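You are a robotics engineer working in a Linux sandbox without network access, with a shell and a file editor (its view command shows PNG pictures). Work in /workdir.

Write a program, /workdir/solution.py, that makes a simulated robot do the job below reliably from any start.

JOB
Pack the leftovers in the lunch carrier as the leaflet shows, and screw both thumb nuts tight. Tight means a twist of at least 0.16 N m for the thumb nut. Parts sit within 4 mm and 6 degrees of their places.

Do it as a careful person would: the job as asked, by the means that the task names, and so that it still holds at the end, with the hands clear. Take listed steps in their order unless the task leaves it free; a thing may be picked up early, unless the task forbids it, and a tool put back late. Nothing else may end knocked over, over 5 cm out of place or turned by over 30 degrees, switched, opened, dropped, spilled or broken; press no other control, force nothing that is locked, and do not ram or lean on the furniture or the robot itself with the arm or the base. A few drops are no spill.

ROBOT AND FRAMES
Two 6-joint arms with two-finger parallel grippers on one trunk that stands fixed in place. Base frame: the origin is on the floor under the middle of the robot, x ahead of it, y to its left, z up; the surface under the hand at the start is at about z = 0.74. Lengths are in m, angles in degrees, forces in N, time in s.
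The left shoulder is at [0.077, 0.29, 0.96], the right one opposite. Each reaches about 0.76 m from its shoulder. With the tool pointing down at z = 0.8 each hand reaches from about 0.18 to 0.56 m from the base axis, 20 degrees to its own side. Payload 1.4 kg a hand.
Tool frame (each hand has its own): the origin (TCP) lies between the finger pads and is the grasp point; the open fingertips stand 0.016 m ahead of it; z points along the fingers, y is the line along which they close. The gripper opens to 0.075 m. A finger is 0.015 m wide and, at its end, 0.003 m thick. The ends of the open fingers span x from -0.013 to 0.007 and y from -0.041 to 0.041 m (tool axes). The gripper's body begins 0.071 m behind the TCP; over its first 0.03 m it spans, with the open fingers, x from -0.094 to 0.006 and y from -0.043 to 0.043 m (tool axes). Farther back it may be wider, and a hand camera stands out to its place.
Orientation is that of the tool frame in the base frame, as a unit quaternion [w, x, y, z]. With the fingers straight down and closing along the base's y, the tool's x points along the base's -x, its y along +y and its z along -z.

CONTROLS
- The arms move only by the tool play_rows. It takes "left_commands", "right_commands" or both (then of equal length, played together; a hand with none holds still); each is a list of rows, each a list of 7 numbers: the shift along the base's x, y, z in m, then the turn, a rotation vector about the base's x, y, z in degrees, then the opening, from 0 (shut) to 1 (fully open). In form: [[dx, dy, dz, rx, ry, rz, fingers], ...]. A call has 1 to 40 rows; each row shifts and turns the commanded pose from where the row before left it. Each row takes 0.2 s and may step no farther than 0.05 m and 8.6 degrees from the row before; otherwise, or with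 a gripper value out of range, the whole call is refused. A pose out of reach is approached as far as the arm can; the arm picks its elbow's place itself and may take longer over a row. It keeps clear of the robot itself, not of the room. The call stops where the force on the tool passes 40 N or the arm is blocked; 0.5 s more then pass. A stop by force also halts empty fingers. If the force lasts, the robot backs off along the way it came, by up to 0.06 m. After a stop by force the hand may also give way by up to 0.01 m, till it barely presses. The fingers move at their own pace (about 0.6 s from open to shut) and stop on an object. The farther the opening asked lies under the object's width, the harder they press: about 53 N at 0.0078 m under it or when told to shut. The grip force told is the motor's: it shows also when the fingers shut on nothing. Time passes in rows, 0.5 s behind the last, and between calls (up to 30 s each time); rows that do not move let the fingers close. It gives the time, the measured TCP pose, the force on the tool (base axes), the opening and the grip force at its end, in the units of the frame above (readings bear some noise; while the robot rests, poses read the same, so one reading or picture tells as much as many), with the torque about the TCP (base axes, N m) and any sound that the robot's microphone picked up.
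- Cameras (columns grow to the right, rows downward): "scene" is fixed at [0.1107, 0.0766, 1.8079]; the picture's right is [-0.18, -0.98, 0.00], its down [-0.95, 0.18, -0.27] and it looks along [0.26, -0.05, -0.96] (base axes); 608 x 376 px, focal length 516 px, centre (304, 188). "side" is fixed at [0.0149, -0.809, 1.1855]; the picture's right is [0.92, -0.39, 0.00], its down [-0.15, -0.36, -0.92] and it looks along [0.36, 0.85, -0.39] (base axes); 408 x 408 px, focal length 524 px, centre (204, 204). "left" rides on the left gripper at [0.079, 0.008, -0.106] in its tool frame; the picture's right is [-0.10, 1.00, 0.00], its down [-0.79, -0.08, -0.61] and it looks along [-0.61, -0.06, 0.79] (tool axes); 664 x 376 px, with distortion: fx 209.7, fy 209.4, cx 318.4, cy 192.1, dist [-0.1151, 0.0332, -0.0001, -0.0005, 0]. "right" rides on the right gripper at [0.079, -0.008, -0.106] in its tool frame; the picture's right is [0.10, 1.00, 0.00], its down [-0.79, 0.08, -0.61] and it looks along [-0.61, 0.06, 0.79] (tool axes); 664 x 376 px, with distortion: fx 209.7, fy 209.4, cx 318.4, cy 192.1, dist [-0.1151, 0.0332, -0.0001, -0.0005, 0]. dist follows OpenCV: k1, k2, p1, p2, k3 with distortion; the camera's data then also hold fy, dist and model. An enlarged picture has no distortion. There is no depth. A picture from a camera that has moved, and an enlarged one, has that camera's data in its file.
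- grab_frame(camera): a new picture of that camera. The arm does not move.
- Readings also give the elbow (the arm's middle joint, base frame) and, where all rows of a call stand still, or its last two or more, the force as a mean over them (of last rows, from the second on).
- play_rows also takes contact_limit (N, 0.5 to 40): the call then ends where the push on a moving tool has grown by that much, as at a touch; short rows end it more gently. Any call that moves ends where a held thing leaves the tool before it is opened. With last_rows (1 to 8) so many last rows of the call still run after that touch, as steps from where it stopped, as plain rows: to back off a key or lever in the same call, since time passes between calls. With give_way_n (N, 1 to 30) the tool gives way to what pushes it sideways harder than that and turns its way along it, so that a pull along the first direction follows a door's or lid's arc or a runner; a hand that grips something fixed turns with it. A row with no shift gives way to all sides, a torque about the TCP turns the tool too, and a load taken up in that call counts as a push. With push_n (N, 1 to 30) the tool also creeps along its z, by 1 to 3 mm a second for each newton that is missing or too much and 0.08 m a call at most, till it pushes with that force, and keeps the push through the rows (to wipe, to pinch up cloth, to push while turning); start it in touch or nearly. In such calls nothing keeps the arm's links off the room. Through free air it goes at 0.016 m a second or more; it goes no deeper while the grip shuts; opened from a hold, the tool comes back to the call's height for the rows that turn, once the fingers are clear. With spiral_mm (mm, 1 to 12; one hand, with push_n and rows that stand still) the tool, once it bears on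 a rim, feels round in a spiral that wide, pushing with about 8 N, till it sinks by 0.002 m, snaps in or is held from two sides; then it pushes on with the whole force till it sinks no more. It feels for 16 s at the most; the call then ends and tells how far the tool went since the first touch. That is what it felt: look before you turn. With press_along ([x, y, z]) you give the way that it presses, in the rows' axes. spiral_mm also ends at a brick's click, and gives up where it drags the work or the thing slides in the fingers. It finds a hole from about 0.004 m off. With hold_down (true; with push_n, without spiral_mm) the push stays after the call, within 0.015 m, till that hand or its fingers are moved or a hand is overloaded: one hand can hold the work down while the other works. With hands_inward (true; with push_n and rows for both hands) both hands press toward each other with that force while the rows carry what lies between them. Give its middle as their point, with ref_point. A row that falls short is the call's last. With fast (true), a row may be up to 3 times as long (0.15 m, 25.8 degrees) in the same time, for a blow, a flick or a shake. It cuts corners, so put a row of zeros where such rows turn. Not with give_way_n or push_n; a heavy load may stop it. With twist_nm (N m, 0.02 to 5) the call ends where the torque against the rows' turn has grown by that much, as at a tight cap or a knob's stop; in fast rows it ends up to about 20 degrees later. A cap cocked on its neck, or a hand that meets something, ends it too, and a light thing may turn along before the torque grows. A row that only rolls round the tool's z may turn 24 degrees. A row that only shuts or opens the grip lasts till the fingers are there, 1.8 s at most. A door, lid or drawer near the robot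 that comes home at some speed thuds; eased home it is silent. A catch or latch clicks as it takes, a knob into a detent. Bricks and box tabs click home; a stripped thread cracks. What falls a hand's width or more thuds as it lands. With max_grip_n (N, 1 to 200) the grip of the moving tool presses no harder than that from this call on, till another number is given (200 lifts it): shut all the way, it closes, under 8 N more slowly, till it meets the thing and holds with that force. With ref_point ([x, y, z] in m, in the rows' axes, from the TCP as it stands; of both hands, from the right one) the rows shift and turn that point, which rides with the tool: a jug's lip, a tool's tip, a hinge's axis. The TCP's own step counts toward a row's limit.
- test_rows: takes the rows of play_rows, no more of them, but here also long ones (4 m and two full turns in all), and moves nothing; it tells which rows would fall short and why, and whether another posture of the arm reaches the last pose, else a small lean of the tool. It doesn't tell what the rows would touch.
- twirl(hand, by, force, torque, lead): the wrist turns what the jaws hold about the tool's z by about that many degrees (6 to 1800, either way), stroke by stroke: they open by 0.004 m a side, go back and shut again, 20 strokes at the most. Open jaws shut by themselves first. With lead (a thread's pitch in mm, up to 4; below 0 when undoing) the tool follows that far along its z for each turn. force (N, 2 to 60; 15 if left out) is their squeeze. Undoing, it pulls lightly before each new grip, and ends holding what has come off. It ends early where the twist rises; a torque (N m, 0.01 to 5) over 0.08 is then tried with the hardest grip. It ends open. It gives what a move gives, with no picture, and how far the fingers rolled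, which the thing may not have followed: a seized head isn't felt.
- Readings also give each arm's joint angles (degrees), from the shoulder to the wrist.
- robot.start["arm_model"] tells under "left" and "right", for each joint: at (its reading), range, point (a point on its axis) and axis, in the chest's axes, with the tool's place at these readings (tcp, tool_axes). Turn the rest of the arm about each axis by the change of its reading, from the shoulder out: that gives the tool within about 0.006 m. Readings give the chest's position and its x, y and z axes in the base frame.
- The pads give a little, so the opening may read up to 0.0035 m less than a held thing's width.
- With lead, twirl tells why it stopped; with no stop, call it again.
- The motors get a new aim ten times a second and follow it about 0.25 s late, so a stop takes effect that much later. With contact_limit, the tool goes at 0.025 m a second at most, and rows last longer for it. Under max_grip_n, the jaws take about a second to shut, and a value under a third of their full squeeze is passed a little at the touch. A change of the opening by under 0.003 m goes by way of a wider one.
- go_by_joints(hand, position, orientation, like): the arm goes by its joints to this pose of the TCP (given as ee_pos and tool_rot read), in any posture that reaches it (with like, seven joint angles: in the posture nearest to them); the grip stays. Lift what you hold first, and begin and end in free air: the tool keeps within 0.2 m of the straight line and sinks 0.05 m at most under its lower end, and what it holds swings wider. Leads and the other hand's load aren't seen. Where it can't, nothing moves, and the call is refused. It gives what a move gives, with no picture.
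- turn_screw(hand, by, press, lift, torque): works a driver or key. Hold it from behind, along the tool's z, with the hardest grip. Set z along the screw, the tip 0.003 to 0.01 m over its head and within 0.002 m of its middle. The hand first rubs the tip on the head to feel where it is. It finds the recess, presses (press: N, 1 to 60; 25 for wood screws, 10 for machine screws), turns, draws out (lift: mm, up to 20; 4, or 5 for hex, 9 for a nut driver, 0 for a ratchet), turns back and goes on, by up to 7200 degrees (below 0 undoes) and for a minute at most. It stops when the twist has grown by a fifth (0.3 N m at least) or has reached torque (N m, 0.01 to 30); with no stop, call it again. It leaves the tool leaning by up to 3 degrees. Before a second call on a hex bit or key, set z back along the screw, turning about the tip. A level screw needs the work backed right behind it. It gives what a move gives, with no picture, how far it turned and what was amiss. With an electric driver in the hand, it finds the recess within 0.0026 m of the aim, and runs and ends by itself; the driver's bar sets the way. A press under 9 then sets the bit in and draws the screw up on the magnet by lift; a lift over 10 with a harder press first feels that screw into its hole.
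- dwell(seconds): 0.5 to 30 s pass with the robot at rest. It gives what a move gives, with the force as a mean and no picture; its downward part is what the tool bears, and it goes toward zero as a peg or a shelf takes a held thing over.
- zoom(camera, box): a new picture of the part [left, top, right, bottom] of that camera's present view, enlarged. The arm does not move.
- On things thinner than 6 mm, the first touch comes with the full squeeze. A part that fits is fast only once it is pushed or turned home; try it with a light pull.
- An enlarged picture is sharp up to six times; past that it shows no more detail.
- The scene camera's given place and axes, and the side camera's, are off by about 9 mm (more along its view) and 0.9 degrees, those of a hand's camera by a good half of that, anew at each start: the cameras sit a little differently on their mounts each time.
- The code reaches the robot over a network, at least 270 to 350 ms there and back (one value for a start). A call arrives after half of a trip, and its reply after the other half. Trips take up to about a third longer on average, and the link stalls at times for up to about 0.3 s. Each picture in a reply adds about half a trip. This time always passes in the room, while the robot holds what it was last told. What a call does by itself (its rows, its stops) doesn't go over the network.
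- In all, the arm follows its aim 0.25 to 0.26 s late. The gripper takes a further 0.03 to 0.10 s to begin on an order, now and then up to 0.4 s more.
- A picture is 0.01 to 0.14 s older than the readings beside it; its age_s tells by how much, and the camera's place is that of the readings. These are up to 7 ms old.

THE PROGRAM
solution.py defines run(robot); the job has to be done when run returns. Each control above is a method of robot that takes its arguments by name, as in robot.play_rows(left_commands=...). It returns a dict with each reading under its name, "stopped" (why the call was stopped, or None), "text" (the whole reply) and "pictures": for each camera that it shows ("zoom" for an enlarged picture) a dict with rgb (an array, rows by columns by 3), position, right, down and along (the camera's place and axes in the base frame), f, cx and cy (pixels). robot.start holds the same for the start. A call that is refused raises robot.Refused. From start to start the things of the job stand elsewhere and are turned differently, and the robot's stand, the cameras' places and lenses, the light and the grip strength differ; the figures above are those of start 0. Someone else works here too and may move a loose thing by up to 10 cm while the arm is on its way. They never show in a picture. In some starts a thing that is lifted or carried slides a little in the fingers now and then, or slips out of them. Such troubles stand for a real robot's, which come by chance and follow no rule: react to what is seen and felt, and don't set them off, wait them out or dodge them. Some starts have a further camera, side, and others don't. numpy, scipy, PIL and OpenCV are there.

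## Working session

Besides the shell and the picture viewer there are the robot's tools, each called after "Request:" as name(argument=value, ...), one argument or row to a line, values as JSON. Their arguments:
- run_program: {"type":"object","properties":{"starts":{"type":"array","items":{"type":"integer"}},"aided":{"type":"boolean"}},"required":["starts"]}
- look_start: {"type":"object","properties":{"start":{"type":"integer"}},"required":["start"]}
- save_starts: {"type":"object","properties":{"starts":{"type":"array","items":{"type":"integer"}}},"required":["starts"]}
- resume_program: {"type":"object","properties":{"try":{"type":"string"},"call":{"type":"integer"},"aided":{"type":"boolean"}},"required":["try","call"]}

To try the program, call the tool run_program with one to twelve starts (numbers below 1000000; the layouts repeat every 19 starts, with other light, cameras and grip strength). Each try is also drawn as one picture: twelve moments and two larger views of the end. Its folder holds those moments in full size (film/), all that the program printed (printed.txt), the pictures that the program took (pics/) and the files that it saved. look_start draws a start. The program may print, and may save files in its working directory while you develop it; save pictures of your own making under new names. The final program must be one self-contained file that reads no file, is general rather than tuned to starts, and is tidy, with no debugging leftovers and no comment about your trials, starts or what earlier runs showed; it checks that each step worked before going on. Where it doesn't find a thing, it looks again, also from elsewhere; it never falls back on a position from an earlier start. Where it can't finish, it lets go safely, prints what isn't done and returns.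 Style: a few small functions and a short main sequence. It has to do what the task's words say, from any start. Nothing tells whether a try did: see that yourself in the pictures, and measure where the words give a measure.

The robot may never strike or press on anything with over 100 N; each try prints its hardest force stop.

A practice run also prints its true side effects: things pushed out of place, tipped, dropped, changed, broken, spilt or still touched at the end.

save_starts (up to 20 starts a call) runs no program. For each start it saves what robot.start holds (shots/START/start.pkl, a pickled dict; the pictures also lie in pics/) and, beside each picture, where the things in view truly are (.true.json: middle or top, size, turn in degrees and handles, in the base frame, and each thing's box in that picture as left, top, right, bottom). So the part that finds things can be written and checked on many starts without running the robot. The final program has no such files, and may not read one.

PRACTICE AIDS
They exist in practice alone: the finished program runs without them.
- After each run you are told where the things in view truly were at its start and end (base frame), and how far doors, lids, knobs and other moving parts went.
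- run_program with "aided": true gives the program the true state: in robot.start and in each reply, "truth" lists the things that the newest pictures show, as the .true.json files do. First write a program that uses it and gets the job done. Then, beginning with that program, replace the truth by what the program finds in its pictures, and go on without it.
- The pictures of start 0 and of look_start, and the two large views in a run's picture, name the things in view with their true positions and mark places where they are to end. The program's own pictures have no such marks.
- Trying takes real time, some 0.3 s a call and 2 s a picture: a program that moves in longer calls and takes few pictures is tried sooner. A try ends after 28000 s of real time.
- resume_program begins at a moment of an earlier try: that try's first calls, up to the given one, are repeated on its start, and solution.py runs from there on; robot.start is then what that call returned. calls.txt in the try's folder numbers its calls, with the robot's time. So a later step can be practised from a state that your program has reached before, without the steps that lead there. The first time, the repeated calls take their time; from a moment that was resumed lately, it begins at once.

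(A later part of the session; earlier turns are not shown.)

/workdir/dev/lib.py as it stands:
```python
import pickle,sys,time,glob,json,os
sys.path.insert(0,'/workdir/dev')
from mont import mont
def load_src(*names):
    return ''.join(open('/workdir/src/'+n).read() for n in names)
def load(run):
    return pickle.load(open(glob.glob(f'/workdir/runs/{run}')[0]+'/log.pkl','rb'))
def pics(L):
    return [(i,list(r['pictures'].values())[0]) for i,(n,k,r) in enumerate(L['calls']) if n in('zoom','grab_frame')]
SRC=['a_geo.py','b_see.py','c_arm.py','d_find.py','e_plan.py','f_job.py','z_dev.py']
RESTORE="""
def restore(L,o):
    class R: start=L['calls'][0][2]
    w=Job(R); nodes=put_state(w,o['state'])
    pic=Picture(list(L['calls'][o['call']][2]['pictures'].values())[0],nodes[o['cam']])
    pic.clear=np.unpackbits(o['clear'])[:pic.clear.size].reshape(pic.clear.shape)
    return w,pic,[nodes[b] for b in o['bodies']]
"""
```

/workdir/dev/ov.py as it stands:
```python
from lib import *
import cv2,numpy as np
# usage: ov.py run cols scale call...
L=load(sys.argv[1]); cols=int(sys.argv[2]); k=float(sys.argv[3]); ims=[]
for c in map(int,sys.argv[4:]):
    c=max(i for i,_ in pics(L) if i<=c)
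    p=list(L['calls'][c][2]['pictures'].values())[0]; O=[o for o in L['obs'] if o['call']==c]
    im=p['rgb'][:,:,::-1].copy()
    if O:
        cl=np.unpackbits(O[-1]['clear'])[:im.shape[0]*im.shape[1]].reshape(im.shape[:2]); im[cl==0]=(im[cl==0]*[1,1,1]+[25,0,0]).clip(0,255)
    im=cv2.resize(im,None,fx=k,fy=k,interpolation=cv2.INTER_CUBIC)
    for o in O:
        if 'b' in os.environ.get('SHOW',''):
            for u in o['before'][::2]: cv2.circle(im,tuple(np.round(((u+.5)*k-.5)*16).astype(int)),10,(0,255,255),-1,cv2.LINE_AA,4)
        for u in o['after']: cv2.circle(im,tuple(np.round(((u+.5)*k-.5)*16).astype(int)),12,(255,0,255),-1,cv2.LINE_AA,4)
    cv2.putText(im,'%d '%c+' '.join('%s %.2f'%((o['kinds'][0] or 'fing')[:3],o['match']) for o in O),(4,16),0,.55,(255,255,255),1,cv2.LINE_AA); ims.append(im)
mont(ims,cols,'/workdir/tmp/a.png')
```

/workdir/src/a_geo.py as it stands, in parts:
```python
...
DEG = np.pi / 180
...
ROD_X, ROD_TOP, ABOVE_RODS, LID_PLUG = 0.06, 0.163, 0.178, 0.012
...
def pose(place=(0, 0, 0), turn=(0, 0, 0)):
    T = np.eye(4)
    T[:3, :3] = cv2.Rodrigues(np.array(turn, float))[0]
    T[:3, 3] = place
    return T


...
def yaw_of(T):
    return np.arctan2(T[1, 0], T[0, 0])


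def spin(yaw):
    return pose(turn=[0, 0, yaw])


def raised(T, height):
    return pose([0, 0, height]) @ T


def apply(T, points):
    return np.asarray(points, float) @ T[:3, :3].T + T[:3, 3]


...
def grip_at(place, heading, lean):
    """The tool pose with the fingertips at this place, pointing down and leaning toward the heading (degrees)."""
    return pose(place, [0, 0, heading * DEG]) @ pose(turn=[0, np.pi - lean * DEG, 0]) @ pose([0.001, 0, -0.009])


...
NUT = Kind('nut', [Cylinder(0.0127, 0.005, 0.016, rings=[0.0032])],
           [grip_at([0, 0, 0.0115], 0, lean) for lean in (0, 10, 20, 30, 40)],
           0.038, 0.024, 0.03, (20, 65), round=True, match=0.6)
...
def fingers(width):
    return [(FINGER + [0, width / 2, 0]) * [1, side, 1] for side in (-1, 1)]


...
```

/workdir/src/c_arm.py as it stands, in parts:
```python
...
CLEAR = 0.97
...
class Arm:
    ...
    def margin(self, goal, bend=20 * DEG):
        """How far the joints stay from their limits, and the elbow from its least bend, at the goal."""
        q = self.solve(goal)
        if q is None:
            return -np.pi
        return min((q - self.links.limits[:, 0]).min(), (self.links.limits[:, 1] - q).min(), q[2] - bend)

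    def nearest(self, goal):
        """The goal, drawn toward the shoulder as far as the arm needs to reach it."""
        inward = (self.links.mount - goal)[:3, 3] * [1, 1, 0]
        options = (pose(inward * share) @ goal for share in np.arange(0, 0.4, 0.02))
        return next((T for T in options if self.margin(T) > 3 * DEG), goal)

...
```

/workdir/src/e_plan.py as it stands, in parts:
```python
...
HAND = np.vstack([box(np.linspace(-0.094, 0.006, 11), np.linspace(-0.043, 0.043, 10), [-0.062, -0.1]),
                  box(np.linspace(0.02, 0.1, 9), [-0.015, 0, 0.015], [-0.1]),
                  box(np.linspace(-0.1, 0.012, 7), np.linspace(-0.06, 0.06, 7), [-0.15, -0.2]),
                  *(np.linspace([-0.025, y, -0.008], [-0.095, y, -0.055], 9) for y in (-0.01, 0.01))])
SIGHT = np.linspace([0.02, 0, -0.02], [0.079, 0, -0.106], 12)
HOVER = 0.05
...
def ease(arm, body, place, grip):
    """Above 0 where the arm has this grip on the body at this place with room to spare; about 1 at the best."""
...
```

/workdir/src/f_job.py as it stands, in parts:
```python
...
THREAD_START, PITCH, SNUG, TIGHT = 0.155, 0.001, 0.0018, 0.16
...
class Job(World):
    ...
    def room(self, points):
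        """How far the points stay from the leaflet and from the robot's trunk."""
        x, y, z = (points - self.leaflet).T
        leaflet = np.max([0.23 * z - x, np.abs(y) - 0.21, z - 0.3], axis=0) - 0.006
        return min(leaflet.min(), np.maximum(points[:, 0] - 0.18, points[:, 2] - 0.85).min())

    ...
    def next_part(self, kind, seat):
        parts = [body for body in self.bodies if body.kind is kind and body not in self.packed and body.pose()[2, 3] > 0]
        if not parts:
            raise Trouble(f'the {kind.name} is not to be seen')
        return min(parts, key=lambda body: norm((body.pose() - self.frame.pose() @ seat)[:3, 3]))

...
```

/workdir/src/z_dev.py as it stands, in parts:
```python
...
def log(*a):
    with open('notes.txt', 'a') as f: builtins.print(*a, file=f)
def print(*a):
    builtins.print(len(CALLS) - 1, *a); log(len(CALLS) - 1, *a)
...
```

View /workdir/tmp/a.png

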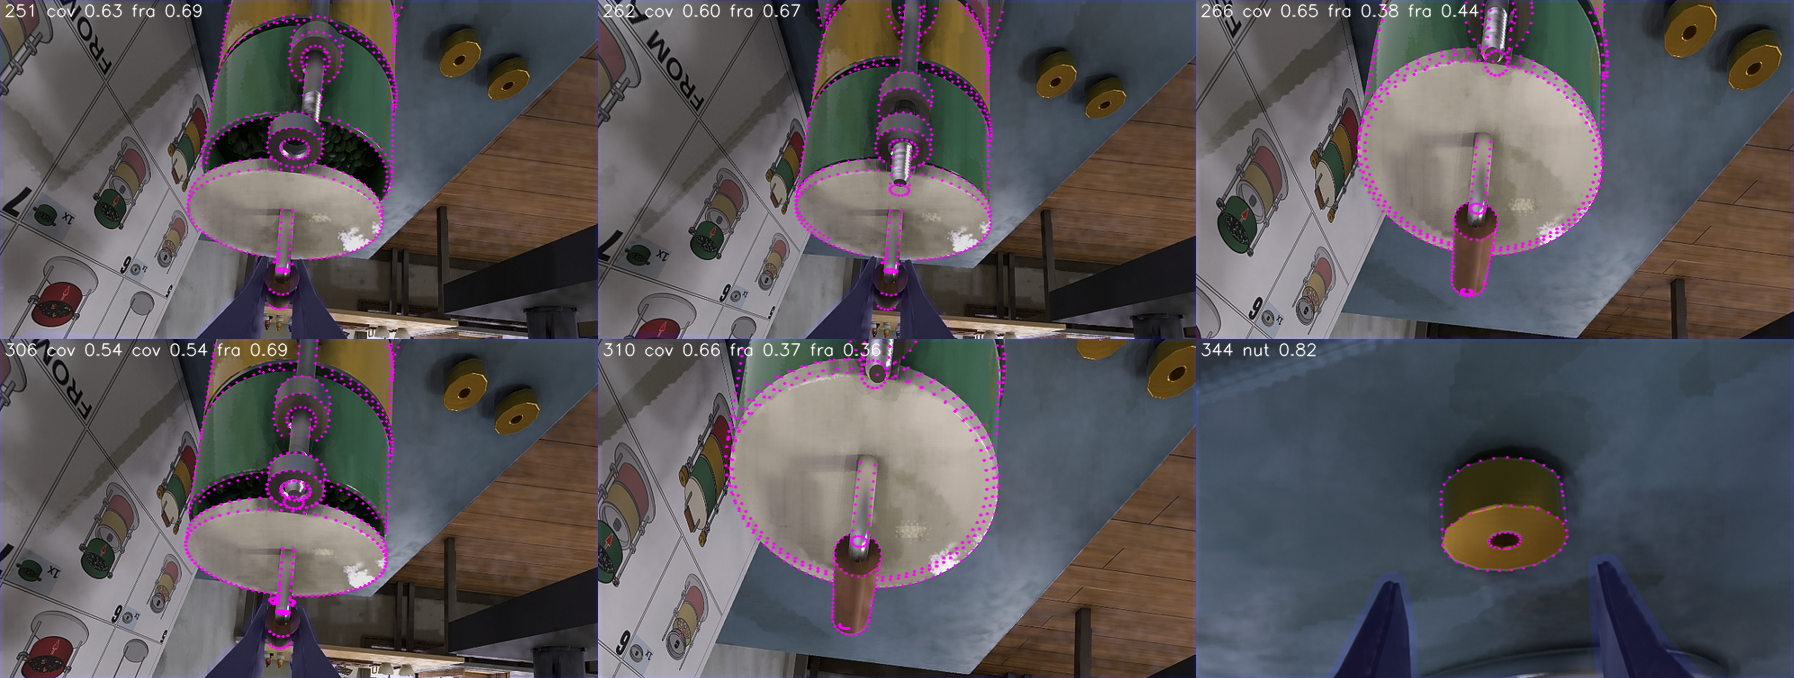

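```bash
cd /workdir/dev; cat > t31.py <<'E'
from lib import *
import numpy as np, collections
D=collections.defaultdict(list); fails=[]
for d in sorted(glob.glob('/workdir/runs/019_*')+glob.glob('/workdir/runs/02[34]_*')):
    L=pickle.load(open(d+'/log.pkl','rb')); O=L['obs']; run=d.split('/')[-1]
    for i,o in enumerate(O):
        le=o['k'].get('least')
        if le not in (0.5,0.6): continue
        if le==0.6 and o['match']<0.6: continue
        b=o['bodies'][0]; par=o['state']['local'][b][1]
        ctx=('carrier' if len(o['kinds'])>1 else o['kinds'][0].split()[-1])+' '+('scene' if o['cam']=='scene' else 'held' if isinstance(par,str) else 'seated' if par is not None else 'lying')
        if o['match']<0.5: fails.append((run,o['call'],ctx,round(O[i-1]['match'],2),round(o['match'],2),len(o['after'])))
        else: D[ctx].append(o['match'])
for k,v in sorted(D.items()): print(k,len(v),np.percentile(v,[0,1,5,50]).round(2))
for f in fails: print(*f)
E
python3 t31.py
```

```text
carrier lying 2019 [0.5  0.54 0.57 0.67]
carrier scene 56 [0.55 0.56 0.57 0.66]
cover held 178 [0.53 0.54 0.58 0.66]
cover lying 66 [0.66 0.66 0.67 0.71]
cover seated 35 [0.63 0.64 0.65 0.69]
frame held 20 [0.74 0.74 0.74 0.78]
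frame lying 255 [0.61 0.66 0.68 0.75]
lid held 424 [0.51 0.52 0.54 0.62]
lid lying 148 [0.59 0.64 0.68 0.75]
lid seated 79 [0.66 0.67 0.69 0.76]
nut held 312 [0.67 0.7  0.75 0.87]
nut lying 145 [0.74 0.74 0.78 0.84]
nut seated 792 [0.51 0.65 0.73 0.82]
tier held 617 [0.61 0.69 0.72 0.78]
tier lying 212 [0.65 0.66 0.68 0.74]
tier seated 96 [0.68 0.69 0.71 0.76]
019_start0 23 tier lying 0.12 0.11 277
019_start12 163 tier lying 0.11 0.11 277
019_start12 315 nut lying 0.11 0.19 70
019_start13 129 lid lying 0.05 0.12 208
019_start2 67 lid held 0.44 0.48 188
019_start2 91 lid held 0.49 0.5 187
019_start7 200 cover lying 0.06 0.04 253
023_start22 417 nut seated 0.22 0.28 70
023_start29 404 nut seated 0.34 0.39 70
023_start29 465 nut seated 0.17 0.2 69
023_start30 262 cover lying 0.06 0.05 261
023_start30 472 nut seated 0.46 0.5 63
023_start34 52 lid lying 0.09 0.11 223
023_start36 97 tier lying 0.11 0.11 284
023_start7 107 tier lying 0.08 0.1 282
024_start38 386 nut seated 0.46 0.49 69
024_start39 149 tier lying 0.07 0.08 277
024_start39 270 carrier lying 0.49 0.5 643
024_start39 410 carrier lying 0.42 0.44 625
024_start39 417 carrier lying 0.44 0.46 654
024_start39 425 carrier lying 0.43 0.44 663
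024_start39 432 carrier lying 0.37 0.41 637
024_start39 439 carrier lying 0.38 0.42 649
024_start39 446 carrier lying 0.39 0.4 635
024_start39 454 carrier lying 0.44 0.45 662
024_start40 123 tier lying 0.1 0.12 277
024_start42 151 tier lying 0.01 0.03 279
024_start44 266 carrier lying 0.38 0.44 228
024_start44 310 carrier lying 0.37 0.36 198
024_start45 149 lid held 0.48 0.48 182
024_start50 273 carrier lying 0.49 0.46 809
```

```bash
cd /workdir/runs; awk '{n=($1=="##"||$1=="!")?$2:$1} n+0>=52 && n+0<=120' 024_start40/notes.txt | cut -c1-170; echo; awk '{n=($1=="##"||$1=="!")?$2:$1} n+0>=165 && n+0<=200' 024_start40/notes.txt | cut -c1-170; echo;  awk '{n=($1=="##"||$1=="!")?$2:$1} n+0>=268 && n+0<=325' 024_start40/notes.txt | cut -c1-170; echo; echo; awk '{n=($1=="##"||$1=="!")?$2:$1} n+0>=75 && n+0<=225' 024_start45/notes.txt | cut -c1-170
```

```text
 58  169s at grip   err  -1.3  -0.7  -1.1 r  0.1 -0.1  0.1 m 79 76 | z 0.740 t 0 xy [ -78 -159] y 82 est 0.7400 t 0.0 w 40.4
 61  172s lifted    err  -0.7   0.3  -1.8 r -0.0  0.2  0.2 m 70 | z 0.757 t 1 xy [ -80 -158] y 82 est 0.7589 t 1.0 w 16.6
 65  180s align     err  -0.9  -1.3  -3.5 r -0.0 -0.1 -0.6 m 55 55 64 | z 0.916 t 0 xy [ 0 -2] y 112 est 0.9147 t 0.1 w 16.6
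 79  218s align     err  -0.6   1.1   0.6 r  0.1  0.7  0.1 m 54 54 62 | z 0.804 t 1 xy [0 1] y 113 est 0.8012 t 0.7 w 16.6
 81  223s lower     err   1.0   0.6  -2.9 r -0.1  0.2 -0.1 m 68 63 | z 0.781 t 0 xy [1 1] y 113 est 0.7788 t 0.2 w 16.6
 85  230s released  err   0.3   1.6  -3.2 r  0.5  0.4  0.3 m 75 63 | z 0.782 t 0 xy [0 0] y 112 est 0.7785 t 0.7 w 40.4
85 Trouble: the lid does not sit right
 99  280s at grip   err  -1.5  -1.6   0.1 r  0.0 -0.5 -0.1 m 65 75 63 | z 0.782 t 0 xy [0 1] y 112 est 0.7782 t 0.7 w 40.4
102  283s lifted    err  -1.4   0.7  -0.9 r  0.3  0.4 -0.1 m 61 | z 0.800 t 1 xy [-2  1] y 112 est 0.7981 t 1.5 w 16.3
106  290s align     err  -0.8  -1.0  -1.0 r  0.1 -0.4 -0.6 m 56 56 65 | z 0.919 t 1 xy [-1 -1] y 112 est 0.9172 t 0.5 w 16.4
113  310s align     err  -0.6   0.3  -0.9 r  0.1 -0.1  0.1 m 58 58 63 | z 0.802 t 1 xy [0 0] y 113 est 0.7998 t 0.1 w 16.6
115  315s lower     err   0.5  -0.0  -3.1 r  0.1  0.2 -0.2 m 69 62 | z 0.782 t 0 xy [1 0] y 113 est 0.7786 t 0.2 w 16.6
119  322s released  err   0.4   2.9  -2.7 r  0.6  0.5  0.2 m 74 62 | z 0.782 t 0 xy [0 1] y 113 est 0.7790 t 0.8 w 40.5
## 119 pack yellow tier 

165  456s lifted    err   0.6  -1.1  -0.7 r -0.0 -0.0 -0.0 m 61 | z 0.765 t 1 xy [ -85 -367] y -57 est 0.7655 t 0.6 w 16.4
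170  469s align     err   1.6   0.5  -5.6 r  0.2  0.4  0.2 m 55 56 68 | z 0.915 t 1 xy [0 2] y 4 est 0.9126 t 0.4 w 16.4
173  478s align     err   1.2   0.5   0.3 r  0.2 -0.2  0.2 m 63 67 | z 0.849 t 0 xy [0 1] y 4 est 0.8465 t 0.3 w 16.4
175  482s lower     err   0.5  -0.4  -2.9 r  0.1 -0.0  0.0 m 75 63 | z 0.827 t 1 xy [1 0] y 4 est 0.8243 t 0.1 w 16.4
179  490s released  err  -0.9   1.5  -3.1 r  0.6  0.1  0.3 m 72 59 59 | z 0.827 t 0 xy [ 0 -1] y 4 est 0.8242 t 0.6 w 40.4
179 Trouble: the lid does not sit right
191  532s at grip   err  -0.7  -1.2  -0.7 r  0.1 -0.0  0.2 m 57 65 63 | z 0.827 t 0 xy [ 0 -1] y 4 est 0.8239 t 0.7 w 40.1
194  536s lifted    err  -0.5   0.7  -1.1 r -0.0 -0.0  0.1 m 61 | z 0.844 t 1 xy [-1 -1] y 4 est 0.8430 t 1.4 w 16.3
198  542s align     err  -0.1   1.0  -1.5 r  0.0 -0.3  0.0 m 55 55 64 | z 0.919 t 0 xy [-1  0] y 4 est 0.9167 t 0.3 w 16.3

269  723s align     err   0.5   0.6  -0.3 r -0.1 -0.1  0.1 m 66 69 | z 0.909 t 1 xy [-1  1] y -89 est 0.9100 t 0.2 w 14.3
271  728s lower     err  -0.5  -0.6   3.8 r -0.2 -0.0  0.1 m 65 68 | z 0.892 t 1 xy [0 1] y -89 est 0.8931 t 0.3 w 14.3
275  736s released  err  -3.9  -1.9  -1.6 r  0.1 -0.3  0.0 m 64 48 61 | z 0.884 t 0 xy [0 1] y -89 est 0.8829 t 0.3 w 40.0
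## 275 pack nut 
  ! 283 play_rows stopped in row 8 (left hand): the force on the tool passed its limit at 40 N (the readings are from after the stop); the commanded pose is now the measu
283 Trouble: the left arm was stopped: stopped in row 8 (left hand): the force on the tool passed its limit at 40 N (the readings are from after the stop); the commanded 
294  808s at grip   err   0.4   1.0   0.5 r  0.2 -0.1  0.1 m 88 81 80 | z 0.740 t 0 xy [ 92 316] y 74 est 0.7399 t 0.0 w 38.2
297  812s lifted    err  -0.6  -0.0   0.9 r  0.2  0.8  0.2 m 79 | z 0.760 t 1 xy [ 88 317] y 74 est 0.7611 t 1.4 w 24.8
301  822s align     err   0.2  -0.2  -0.1 r -0.2 -0.0  0.2 m 82 56 56 | z 0.920 t 1 xy [  0 -58] y 30 est 0.9182 t 0.1 w 24.8
306  836s align     err   0.7   0.0   2.7 r -0.2 -0.4 -0.1 m 83 57 56 | z 0.914 t 1 xy [  1 -58] y 30 est 0.9129 t 0.4 w 24.8
308  840s lower     err   2.1  -2.0  -2.3 r -0.7  0.0 -0.4 m 85 54 53 | z 0.895 t 0 xy [  0 -60] y 30 est 0.8929 t 0.6 w 24.7
312  848s released  err  -1.3  -1.4  -1.9 r  0.8 -0.3  0.1 m 86 49 50 | z 0.895 t 0 xy [  0 -60] y 30 est 0.8933 t 0.9 w 37.5
## 312 pack nut 
319  872s at grip   err  -0.7   0.9   0.0 r -0.1 -0.1 -0.1 m 82 83 | z 0.740 t 0 xy [-93 324] y 114 est 0.7400 t 0.0 w 37.5
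322  875s lifted    err  -0.7  -0.0  -0.4 r  0.4  1.4 -0.1 m 85 | z 0.764 t 1 xy [-96 324] y 114 est 0.7643 t 2.0 w 24.5


 82  231s at grip   err  -1.9  -0.0   0.4 r -0.1 -0.5  0.2 m 66 64 | z 0.740 t 0 xy [ -89 -193] y 140 est 0.7400 t 0.1 w 40.5
 85  235s lifted    err  -0.9   1.8  -1.1 r  0.2  0.3  0.2 m 63 | z 0.755 t 1 xy [ -91 -190] y 140 est 0.7576 t 0.7 w 16.8
 89  244s align     err  -1.1   0.1  -1.5 r  0.3 -0.2 -0.9 m 58 58 64 | z 0.918 t 0 xy [-1 -1] y -164 est 0.9184 t 0.6 w 16.8
 95  260s align     err  -0.5   0.5  -0.9 r  0.3 -0.1  0.2 m 56 56 67 | z 0.802 t 0 xy [0 0] y -163 est 0.8017 t 0.6 w 16.8
 97  265s lower     err   3.8  -8.1   8.2 r -2.1 -0.8  0.5 m 64 63 | z 0.790 t 3 xy [ 9 -1] y -163 est 0.7918 t 3.0 w 16.8
100  271s align     err  -0.2  -0.1   0.6 r  0.2 -0.1 -0.1 m 54 55 67 | z 0.804 t 0 xy [0 1] y -164 est 0.8031 t 0.7 w 16.8
102  276s lower     err  -0.7   1.2  -1.7 r -0.1 -0.1 -0.0 m 76 62 | z 0.783 t 1 xy [-1  0] y -164 est 0.7818 t 1.0 w 16.8
106  283s released  err   0.7   0.8  -3.0 r  0.5  0.2 -0.0 m 80 62 | z 0.782 t 0 xy [0 1] y -164 est 0.7805 t 0.4 w 40.5
106 Trouble: the lid does not sit right
117  324s at grip   err  -0.6  -0.7  -0.6 r  0.2 -0.2 -0.2 m 65 78 63 | z 0.782 t 0 xy [0 1] y -163 est 0.7803 t 0.6 w 40.5
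120  327s lifted    err  -0.4   0.8  -1.2 r  0.3  0.1 -0.1 m 60 | z 0.801 t 1 xy [-3  2] y -163 est 0.8011 t 0.6 w 16.7
124  334s align     err   0.2   0.1  -0.8 r -0.1 -0.1 -0.1 m 58 58 66 | z 0.919 t 0 xy [0 1] y -163 est 0.9196 t 0.9 w 16.7
126  340s align     err  -0.2  -0.2   0.0 r  0.1 -0.0  0.1 m 53 53 68 | z 0.804 t 0 xy [1 0] y -163 est 0.8030 t 0.7 w 16.7
128  345s lower     err   0.4   0.5  -3.8 r  0.1 -0.1  0.3 m 75 60 | z 0.782 t 0 xy [1 1] y -163 est 0.7801 t 0.8 w 16.7
132  352s released  err   0.8   0.5  -3.1 r  0.4  0.1  0.4 m 80 63 | z 0.782 t 0 xy [0 0] y -163 est 0.7808 t 0.5 w 40.5
132 Trouble: the lid does not sit right
146  404s at grip   err  -1.9  -0.4   0.3 r  0.1 -0.4 -0.1 m 66 82 66 | z 0.782 t 0 xy [0 0] y -163 est 0.7806 t 0.4 w 40.5
149 Trouble: the lid is not where it was
157  429s released  err   1.0  -0.5  -1.0 r -0.3  0.0  0.0 m 48 48 72 | z 0.740 t 0 xy [ -87 -194] y 140 est 0.7390 t 0.4 w 40.5
169  480s at grip   err  -2.0  -0.7  -2.6 r -0.2 -0.1  0.1 m 63 58 59 | z 0.740 t 0 xy [ -87 -194] y 140 est 0.7396 t 0.1 w 40.5
172  483s lifted    err  -0.0   1.2  -4.0 r  0.0  0.3  0.1 m 57 57 | z 0.756 t 1 xy [ -91 -190] y 140 est 0.7573 t 0.9 w 16.2
176  494s align     err   1.3   0.0  -0.2 r -0.0 -0.1 -0.5 m 60 64 | z 0.920 t 0 xy [0 1] y -134 est 0.9206 t 0.7 w 16.2
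180  503s align     err  -0.5  -0.4  -0.9 r -0.1  0.2  0.1 m 58 59 65 | z 0.802 t 0 xy [ 1 -1] y -133 est 0.8025 t 1.1 w 16.2
182  508s lower     err   0.3  -0.5  -1.3 r -0.1  0.1  0.0 m 76 60 | z 0.784 t 0 xy [1 0] y -134 est 0.7831 t 1.0 w 16.2
186  515s released  err   0.2   1.1  -3.0 r  0.3 -0.2  0.1 m 81 62 | z 0.782 t 0 xy [0 0] y -134 est 0.7814 t 0.4 w 40.3
186 Trouble: the lid does not sit right
197  560s at grip   err  -1.7  -0.9  -0.7 r -0.1 -0.2  0.1 m 60 75 60 | z 0.782 t 0 xy [0 0] y -134 est 0.7825 t 0.6 w 40.1
200  564s lifted    err  -0.1   1.2  -2.3 r  0.2  0.1 -0.2 m 67 | z 0.799 t 1 xy [-3 -4] y -133 est 0.8000 t 0.9 w 16.4
204  570s align     err  -0.3   1.6   2.1 r -0.3  0.4  0.4 m 60 56 59 | z 0.921 t 1 xy [-2 -1] y -133 est 0.9231 t 1.2 w 16.4
207  580s align     err  -1.0   0.5  -1.3 r -0.0  0.0 -0.4 m 60 58 58 | z 0.801 t 0 xy [ 0 -2] y -134 est 0.8023 t 0.8 w 16.4
209  584s lower     err   4.6 -10.8   9.4 r -2.8 -1.1 -0.3 m 69 61 | z 0.790 t 3 xy [11  3] y -134 est 0.7940 t 3.4 w 16.4
213  594s align     err  -0.4  -0.4   0.1 r -0.0  0.1  0.5 m 61 57 57 | z 0.802 t 0 xy [-1 -1] y -133 est 0.8036 t 0.8 w 16.4
215  599s lower     err   5.6  -7.0   9.2 r -1.8 -1.5 -0.6 m 69 61 | z 0.791 t 2 xy [7 5] y -135 est 0.7938 t 2.6 w 16.3
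221  615s align     err   0.6  -0.7   0.5 r  0.1  0.1 -0.1 m 61 59 59 | z 0.803 t 0 xy [ 0 -1] y -134 est 0.8040 t 0.7 w 16.3
223  620s lower     err  -0.2  -0.4  -2.1 r -0.2 -0.4 -0.0 m 75 61 | z 0.782 t 0 xy [ 0 -1] y -134 est 0.7825 t 0.8 w 16.3
```

```bash
cd /workdir/dev; python3 - <<'E'
from lib import *
import numpy as np
L=load('024_start40')
for c in range(275,296):
    n,kw,r=L['calls'][c]
    if n=='play_rows':
        h='left' if 'left_commands' in kw else 'right'
        print(c,h,len(kw[h+'_commands']),r['time_s'],r[h+'_ee_pos'],r[h+'_wrist_force'],r[h+'_joint angles'],r[h+'_elbow'],r['stopped'] and 'STOP')
    else: print(c,n,kw.get('camera'))
print(L['calls'][283][2]['text'][:600])
print(np.array(L['calls'][283][1]['left_commands']).round(4)[:12])
for o in L['obs']:
    if 276<=o['call']<=284: print(o['call'],o['kinds'],round(o['match'],2))
print([(t['name'],t['centre']) for t in L['calls'][282][2]['truth']])
E
python3 ov.py 024_start40 2 1.0 280 282
```

```text
275 zoom right
276 right 31 752.5 [0.158, -0.5257, 0.9788] [1.9, -2.2, 0.6] [-67.5, -4.9, 0.0, 108.6, 66.8, 87.0, -6.0] [0.0603, -0.2986, 1.2211] None
277 left 19 757.2 [0.5504, 0.3572, 0.9627] [0.1, 0.0, 0.9] [-10.2, 26.8, 0.0, 80.1, 38.6, 73.6, -22.6] [0.1947, 0.3274, 1.1954] None
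278 left 19 761.9 [0.5561, 0.3537, 0.8001] [2.1, 0.5, -1.2] [-9.9, 39.6, 0.0, 99.1, 6.4, 73.0, -22.8] [0.2483, 0.3346, 1.1613] None
279 left 12 765.2 [0.5578, 0.3551, 0.8026] [-2.7, -1.2, 0.2] [-9.9, 39.3, 0.0, 99.5, 5.5, 73.3, -22.7] [0.2445, 0.3321, 1.1629] None
280 zoom left
281 left 12 769.0 [0.5566, 0.3559, 0.7776] [-4.1, -1.9, 0.8] [-10.1, 42.3, 0.0, 101.0, 0.8, 73.1, -23.0] [0.2577, 0.336, 1.1574] None
282 zoom left
283 left 16 772.1 [0.5595, 0.354, 0.7531] [0.7, 1.2, 1.2] [-9.7, 46.3, 0.0, 100.4, -2.3, 73.4, -22.9] [0.2685, 0.337, 1.1418] STOP
284 left 7 774.4 [0.5591, 0.3519, 0.9545] [4.9, 1.9, -1.4] [-9.5, 28.8, 0.0, 79.1, 37.5, 73.4, -22.8] [0.2044, 0.324, 1.1914] None
285 left 19 779.1 [0.1517, 0.5221, 0.9745] [1.7, 2.5, 0.7] [-67.2, -6.1, 0.0, 110.7, 66.2, 87.6, -11.2] [0.0562, 0.2934, 1.2237] None
286 zoom scene
287 zoom scene
288 zoom scene
289 left 18 795.1 [0.5568, 0.3544, 0.9701] [-7.7, -1.3, -3.1] [-8.4, 36.2, 0.0, 60.9, 55.9, 77.6, -23.0] [0.2329, 0.3278, 1.172] None
290 left 19 799.8 [0.5593, 0.3507, 0.8049] [-6.2, -1.3, -0.2] [-8.0, 44.2, 0.0, 85.7, 23.5, 77.6, -23.3] [0.2623, 0.327, 1.1462] None
291 zoom left
292 left 12 803.6 [0.5599, 0.3545, 0.7798] [-2.4, -0.2, -0.3] [-8.4, 47.1, 0.0, 87.0, 19.3, 77.2, -24.1] [0.2706, 0.3293, 1.1402] None
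293 zoom left
294 left 16 808.3 [0.5597, 0.3571, 0.755] [-2.1, -0.6, -0.4] [-8.8, 50.2, 0.0, 87.7, 15.7, 77.0, -24.4] [0.2797, 0.3314, 1.129] None
295 left 2 809.8 [0.5599, 0.3567, 0.7552] [-1.1, 0.4, 0.6] [-8.8, 50.2, 0.0, 87.7, 15.7, 76.9, -24.4] [0.2797, 0.3314, 1.129] None
time_s: 772.1
left_ee_pos: [0.5595, 0.354, 0.7531]
left_tool_rot: [0.329, 0.152, 0.931, -0.046]
left_wrist_force: [0.7, 1.2, 1.2]
left_ft_torque: [-0.02, -0.01, -0.07]
left_width: 0.0382
left_gripper_force: 0.2
left_joint angles: [-9.7, 46.3, 0.0, 100.4, -2.3, 73.4, -22.9]
left_elbow: [0.2685, 0.337, 1.1418]
right_ee_pos: [0.1576, -0.5254, 0.9786]
right_tool_rot: [0.081, 0.507, 0.857, -0.028]
right_wrist_force: [0.5, 0.2, -0.2]
right_ft_torque: [0.0, -0.01, 0.01]
right_width: 0.04
right_gripper_force: 0.1
right_joint angles: [-67.5, -4.9, 0.0, 108.7, 66.8, 87.0, -6.0]
right_elbow: [0.0598, -0.
[[ 1.1000e-03  7.1000e-03  1.0500e-02  2.2350e-01 -2.1930e+00 -3.5880e-01
   5.0670e-01]
 [-2.2000e-03 -1.4000e-02 -2.8700e-02 -3.3460e-01  4.3950e+00  7.0130e-01
   5.0670e-01]
 [ 3.2000e-03  1.4400e-02  1.8400e-02  3.7390e-01 -4.3736e+00 -7.2240e-01
   5.0670e-01]
 [-2.5000e-03 -1.4100e-02 -3.0600e-02 -3.2790e-01  4.3979e+00  6.9800e-01
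   5.0670e-01]
 [ 3.5000e-03  1.4500e-02  2.0400e-02  3.6720e-01 -4.3765e+00 -7.1910e-01
   5.0670e-01]
 [-3.2000e-03 -1.4300e-02 -2.6400e-02 -3.4420e-01  4.3886e+00  7.0680e-01
   5.0670e-01]
 [ 3.3000e-03  1.3800e-02  2.3800e-02  3.2970e-01 -4.2078e+00 -6.8110e-01
   5.0670e-01]
 [-2.9000e-03 -1.2600e-02 -2.1800e-02 -3.1370e-01  3.8544e+00  6.2390e-01
   5.0670e-01]
 [ 2.7000e-03  1.1500e-02  1.9800e-02  2.7420e-01 -3.4993e+00 -5.6600e-01
   5.0670e-01]
 [-2.4000e-03 -1.0300e-02 -1.7800e-02 -2.5610e-01  3.1458e+00  5.0890e-01
   5.0670e-01]
 [ 2.2000e-03  9.2000e-03  1.5800e-02  2.1870e-01 -2.7908e+00 -4.5110e-01
   5.0670e-01]
 [-1.9000e-03 -8.0000e-03 -1.3800e-02 -1.9840e-01  2.4370e+00  3.9400e-01
   5.0670e-01]]
280 ['nut'] 0.78
282 ['nut'] 0.8
[('carrier frame', [0.47, 0.037, 0.821]), ('fried rice tier', [0.47, 0.037, 0.772]), ('chicken tier', [0.47, 0.038, 0.817]), ('broccoli tier', [0.471, 0.038, 0.863]), ('inner lid', [0.47, 0.038, 0.788]), ('inner lid', [0.469, 0.038, 0.834]), ('carrier cover', [0.47, 0.038, 0.906]), ('thumb nut', [0.562, 0.353, 0.748]), ('thumb nut', [0.377, 0.361, 0.748]), ('carrier leaflet', [0.664, 0.06, 0.888]), ('window log', [0.384, -0.71, 0.754]), ('short log', [0.454, -0.58, 0.754]), ('door log', [0.444, -0.71, 0.754])]
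```

View /workdir/tmp/a.png

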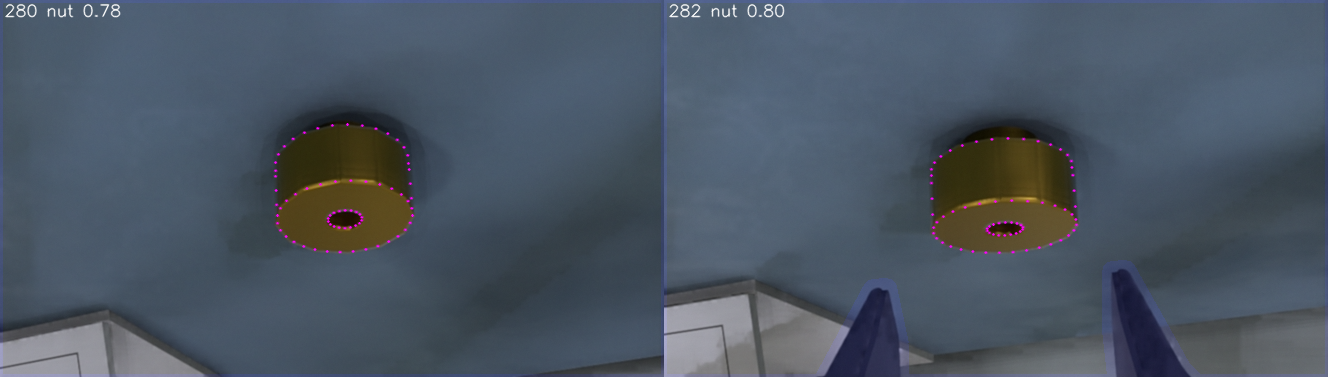

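```bash
cd /workdir/dev; tail -32 ../runs/024_start50/notes.txt | cut -c1-170; cat > t32.py <<'E'
from lib import *
exec(load_src(*SRC)); exec(RESTORE)
L=load('024_start50'); o=L['obs'][-1]
w,pic,B=restore(L,o); w.x=o['x']
print(w.leaflet,w.table)
for b in w.bodies: print(b,b.pose()[:3,3].round(3),b in w.packed)
nut=w.next_part(NUT,pose([ROD_X,0,THREAD_START])); arm=w.arms[1]
for g in NUT.grips+[grip_at([0,0,.0135],0,50)]:
    out=[]
    for t in np.arange(0,360,15)*DEG:
        P=nut.pose()@spin(t); tool=P@g
        m=arm.margin(tool,32*DEG)
        if m>-0.3:
            edges = [(f[:, None] + f).reshape(-1, 3) / 2 for f in fingers(NUT.opening)]
            pts=apply(tool, np.vstack([HAND, SIGHT, *edges]))
            out.append('%d:m%.0f/%.0f/%.0f r%.0f e%.2f'%((yaw_of(P)/DEG),m/DEG,arm.margin(raised(tool,HOVER))/DEG,arm.margin(arm.nearest(raised(tool, CLEAR - tool[2, 3])))/DEG,1000*w.room(pts),ease(arm,nut,P,g)))
    print(round(np.degrees(np.arccos(-g[2,2]))),out)
E
python3 t32.py
```

```text
197  505s released  err   1.4   0.4  -2.9 r  0.2 -0.2 -0.2 m 73 63 | z 0.841 t 0 xy [0 1] y -95 est 0.8397 t 0.2 w 22.2
## 197 pack cover 
pack cover right [-0.005  0.     0.036] 30
207  540s at grip   err   0.6   0.8   0.2 r -0.2  0.1  0.1 m 70 69 | z 0.740 t 0 xy [  72 -121] y -90 est 0.7400 t 0.1 w 40.5
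210  543s lifted    err   0.9  -0.0   0.6 r -0.0 -0.3 -0.1 m 65 | z 0.757 t 1 xy [  67 -123] y -90 est 0.7593 t 1.6 w 14.1
217  559s align     err   0.1   0.0   0.0 r -0.0  0.3  0.1 m 77 67 73 | z 0.917 t 2 xy [-1  2] y -94 est 0.9201 t 0.8 w 14.0
219  563s align     err   0.1  -0.5  -1.2 r -0.1 -0.1 -0.1 m 66 75 | z 0.909 t 1 xy [0 2] y -94 est 0.9109 t 0.6 w 14.0
221  567s lower     err  -0.2  -0.3   0.9 r -0.3 -0.4 -0.3 m 62 71 | z 0.890 t 1 xy [0 1] y -95 est 0.8920 t 0.7 w 14.0
225  575s released  err   0.2  -0.3  -2.0 r  0.8 -0.6  0.3 m 69 67 | z 0.884 t 0 xy [0 1] y -94 est 0.8845 t 0.4 w 40.0
## 225 pack nut 
pack nut right [-0.002 -0.003  0.02 ] 20
231  600s at grip   err  -0.0   0.3   0.4 r  0.0 -0.1  0.1 m 84 84 | z 0.740 t 0 xy [-98 116] y -65 est 0.7400 t 0.0 w 38.0
234  604s lifted    err  -0.4  -0.2   0.9 r -0.9  0.9  0.1 m 86 | z 0.754 t 2 xy [-100  112] y -64 est 0.7554 t 2.4 w 24.1
238  612s align     err  -1.0   0.9  -0.4 r -0.2  0.6 -0.0 m 86 70 | z 0.919 t 1 xy [ -6 -56] y -42 est 0.9200 t 0.7 w 23.3
246  630s align     err  -0.2   0.7   0.3 r -0.2 -0.2  0.1 m 70 89 70 | z 0.912 t 2 xy [ -5 -57] y -42 est 0.9128 t 0.7 w 23.3
248  635s lower     err   3.1   2.2   6.0 r  0.8 -1.2  0.0 m 86 70 | z 0.903 t 3 xy [ -2 -56] y -42 est 0.9034 t 1.6 w 23.3
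251  641s align     err  -0.2  -0.2   0.2 r -0.0  0.0 -0.0 m 89 70 | z 0.912 t 2 xy [ -6 -60] y -42 est 0.9126 t 0.5 w 23.3
253  645s lower     err  -0.3  -0.9  -2.4 r -0.3  0.3  0.1 m 86 71 | z 0.895 t 0 xy [ -5 -59] y -43 est 0.8951 t 0.7 w 23.3
257  652s released  err  -0.8  -1.2  -2.6 r -0.3 -0.2 -0.1 m 84 72 | z 0.895 t 0 xy [ -5 -60] y -43 est 0.8949 t 0.8 w 38.4
## 257 pack nut 
pack nut right [-0.003 -0.006  0.018] 40
265  677s at grip   err  -0.9  -0.3   0.0 r -0.0 -0.1 -0.3 m 79 81 | z 0.740 t 0 xy [ 204 -233] y 156 est 0.7400 t 0.0 w 38.4
268  681s lifted    err  -0.7  -0.6  -0.8 r -0.2  0.0 -0.2 m 82 | z 0.754 t 1 xy [ 199 -234] y 156 est 0.7545 t 1.4 w 24.7
273 Trouble: the frame is not where it was
280  714s released  err   0.5   0.3   0.6 r -0.2  0.4  0.0 m 49 46 81 | z 0.740 t 0 xy [ 205 -233] y 156 est 0.7406 t 0.5 w 38.6
285 Trouble: no hand can take the nut to the frame
288 Trouble: no hand can take the nut to the frame
291 Trouble: no hand can take the nut to the frame
294 Trouble: no hand can take the nut to the frame
297 Trouble: no hand can take the nut to the frame
300 Trouble: no hand can take the nut to the frame
300 Not done: putting on a nut, running nut 1 down, tightening nut 2, tightening nut 1, tightening nut 2
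-1 [0.55420748 0.0972168  0.74009561] (array([ 0.28212742, -0.32769633]), array([0.61623616, 0.52221637]))
-1 red tier [0.401 0.053 0.75 ] True
-1 yellow tier [0.401 0.054 0.795] True
-1 green tier [0.4   0.054 0.839] True
-1 cover [0.401 0.054 0.884] True
-1 lid [0.401 0.053 0.78 ] True
-1 lid [0.401 0.054 0.826] True
-1 frame [0.401 0.053 0.742] False
-1 nut [ 0.393 -0.037  0.74 ] False
-1 nut [ 0.397 -0.006  0.897] True
-1 0 ['0:m31/23/3 r79 e-0.31', '14:m30/22/4 r73 e-0.42', '29:m29/21/3 r72 e-1.11', '44:m29/21/3 r78 e-2.09', '59:m29/22/3 r90 e-2.81', '74:m31/23/3 r109 e-2.84', '89:m32/24/4 r128 e-2.84', '104:m34/26/4 r127 e-2.86', '119:m36/28/3 r111 e-2.52', '134:m25/25/4 r101 e-1.42', '149:m10/10/4 r88 e-0.66', '164:m-6/-6/-6 r82 e-1.00', '-90:m-4/-4/-3 r128 e-1.00', '-75:m12/12/4 r109 e-2.10', '-60:m27/27/4 r90 e-0.77', '-45:m37/28/3 r78 e-0.41', '-30:m34/26/3 r72 e-0.34', '-15:m32/25/3 r73 e-0.41']
-1 10 ['0:m45/37/3 r95 e-0.27', '14:m47/38/4 r90 e-0.38', '29:m47/39/5 r88 e-1.06', '44:m47/39/5 r91 e-2.07', '59:m47/39/4 r101 e-2.67', '74:m46/37/3 r116 e-2.48', '89:m44/35/3 r127 e-2.46', '104:m42/33/4 r124 e-2.64', '119:m36/31/4 r106 e-2.50', '134:m21/21/4 r84 e-1.43', '149:m6/6/3 r69 e-0.67', '164:m-10/-10/-11 r60 e-1.00', '-90:m-8/-8/-11 r127 e-1.00', '-75:m8/8/3 r116 e-2.13', '-60:m23/23/4 r101 e-0.78', '-45:m38/30/4 r91 e-0.49', '-30:m41/33/4 r88 e-0.48', '-15:m43/35/3 r90 e-0.33']
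-1 20 ['0:m59/50/17 r81 e-0.38', '14:m63/54/21 r81 e-0.37', '29:m65/56/23 r91 e-1.07', '44:m65/56/23 r106 e-1.97', '59:m63/55/21 r112 e-1.83', '74:m60/51/18 r123 e-1.60', '89:m54/46/12 r126 e-1.52', '104:m48/39/6 r116 e-1.64', '119:m33/32/3 r94 e-2.15', '134:m17/16/3 r69 e-1.44', '149:m1/1/-19 r52 e-1.00', '164:m-14/-14/-29 r42 e-1.00', '-90:m-12/-12/-29 r126 e-1.00', '-75:m3/3/-20 r123 e-1.00', '-60:m18/18/3 r112 e-1.08', '-45:m34/31/3 r106 e-1.17', '-30:m47/38/5 r91 e-0.69', '-15:m54/45/12 r81 e-0.40']
-1 30 ['0:m68/64/30 r71 e-0.36', '14:m64/66/36 r72 e-0.37', '29:m62/64/39 r82 e-1.00', '44:m62/64/40 r89 e-1.23', '59:m63/66/37 r103 e-0.71', '74:m67/65/31 r125 e-0.53', '89:m63/56/22 r125 e-0.46', '104:m46/45/11 r107 e-0.66', '119:m28/28/3 r84 e-1.13', '134:m11/11/-17 r57 e-1.00', '149:m-5/-5/-180 r38 e-1.00', '-90:m-17/-17/-180 r125 e-1.00', '-75:m-3/-3/-180 r125 e-1.00', '-60:m13/13/-17 r103 e-1.00', '-45:m30/30/4 r89 e-1.42', '-30:m47/43/10 r82 e-0.72', '-15:m63/54/22 r72 e-0.26']
-1 40 ['0:m59/60/43 r66 e-0.25', '14:m53/55/51 r58 e-0.35', '29:m50/52/55 r58 e-0.47', '44:m50/52/56 r68 e-0.21', '59:m53/54/52 r89 e-0.13', '74:m58/59/44 r118 e0.09', '89:m54/54/32 r123 e0.07', '104:m44/43/16 r97 e-0.08', '119:m24/23/3 r69 e-0.29', '134:m5/4/-26 r47 e-1.00', '149:m-12/-12/-180 r27 e-1.00', '-75:m-9/-9/-180 r118 e-1.00', '-60:m7/7/-27 r89 e-1.00', '-45:m25/25/3 r68 e-1.47', '-30:m44/44/15 r58 e-0.61', '-15:m53/53/31 r58 e-0.45']
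-1 50 ['0:m51/52/53 r44 e-0.36', '14:m45/45/63 r35 e-0.22', '29:m41/42/59 r37 e-0.08', '44:m41/41/59 r51 e0.13', '59:m44/44/62 r77 e0.31', '74:m50/51/54 r111 e0.52', '89:m44/44/43 r120 e0.55', '104:m39/39/20 r85 e0.34', '119:m17/17/-6 r51 e-1.00', '134:m-4/-4/-180 r25 e-1.00', '-60:m-1/-1/-180 r77 e-1.00', '-45:m18/19/-7 r51 e-1.00', '-30:m39/39/18 r37 e-0.59', '-15:m43/44/41 r35 e-0.24']
```

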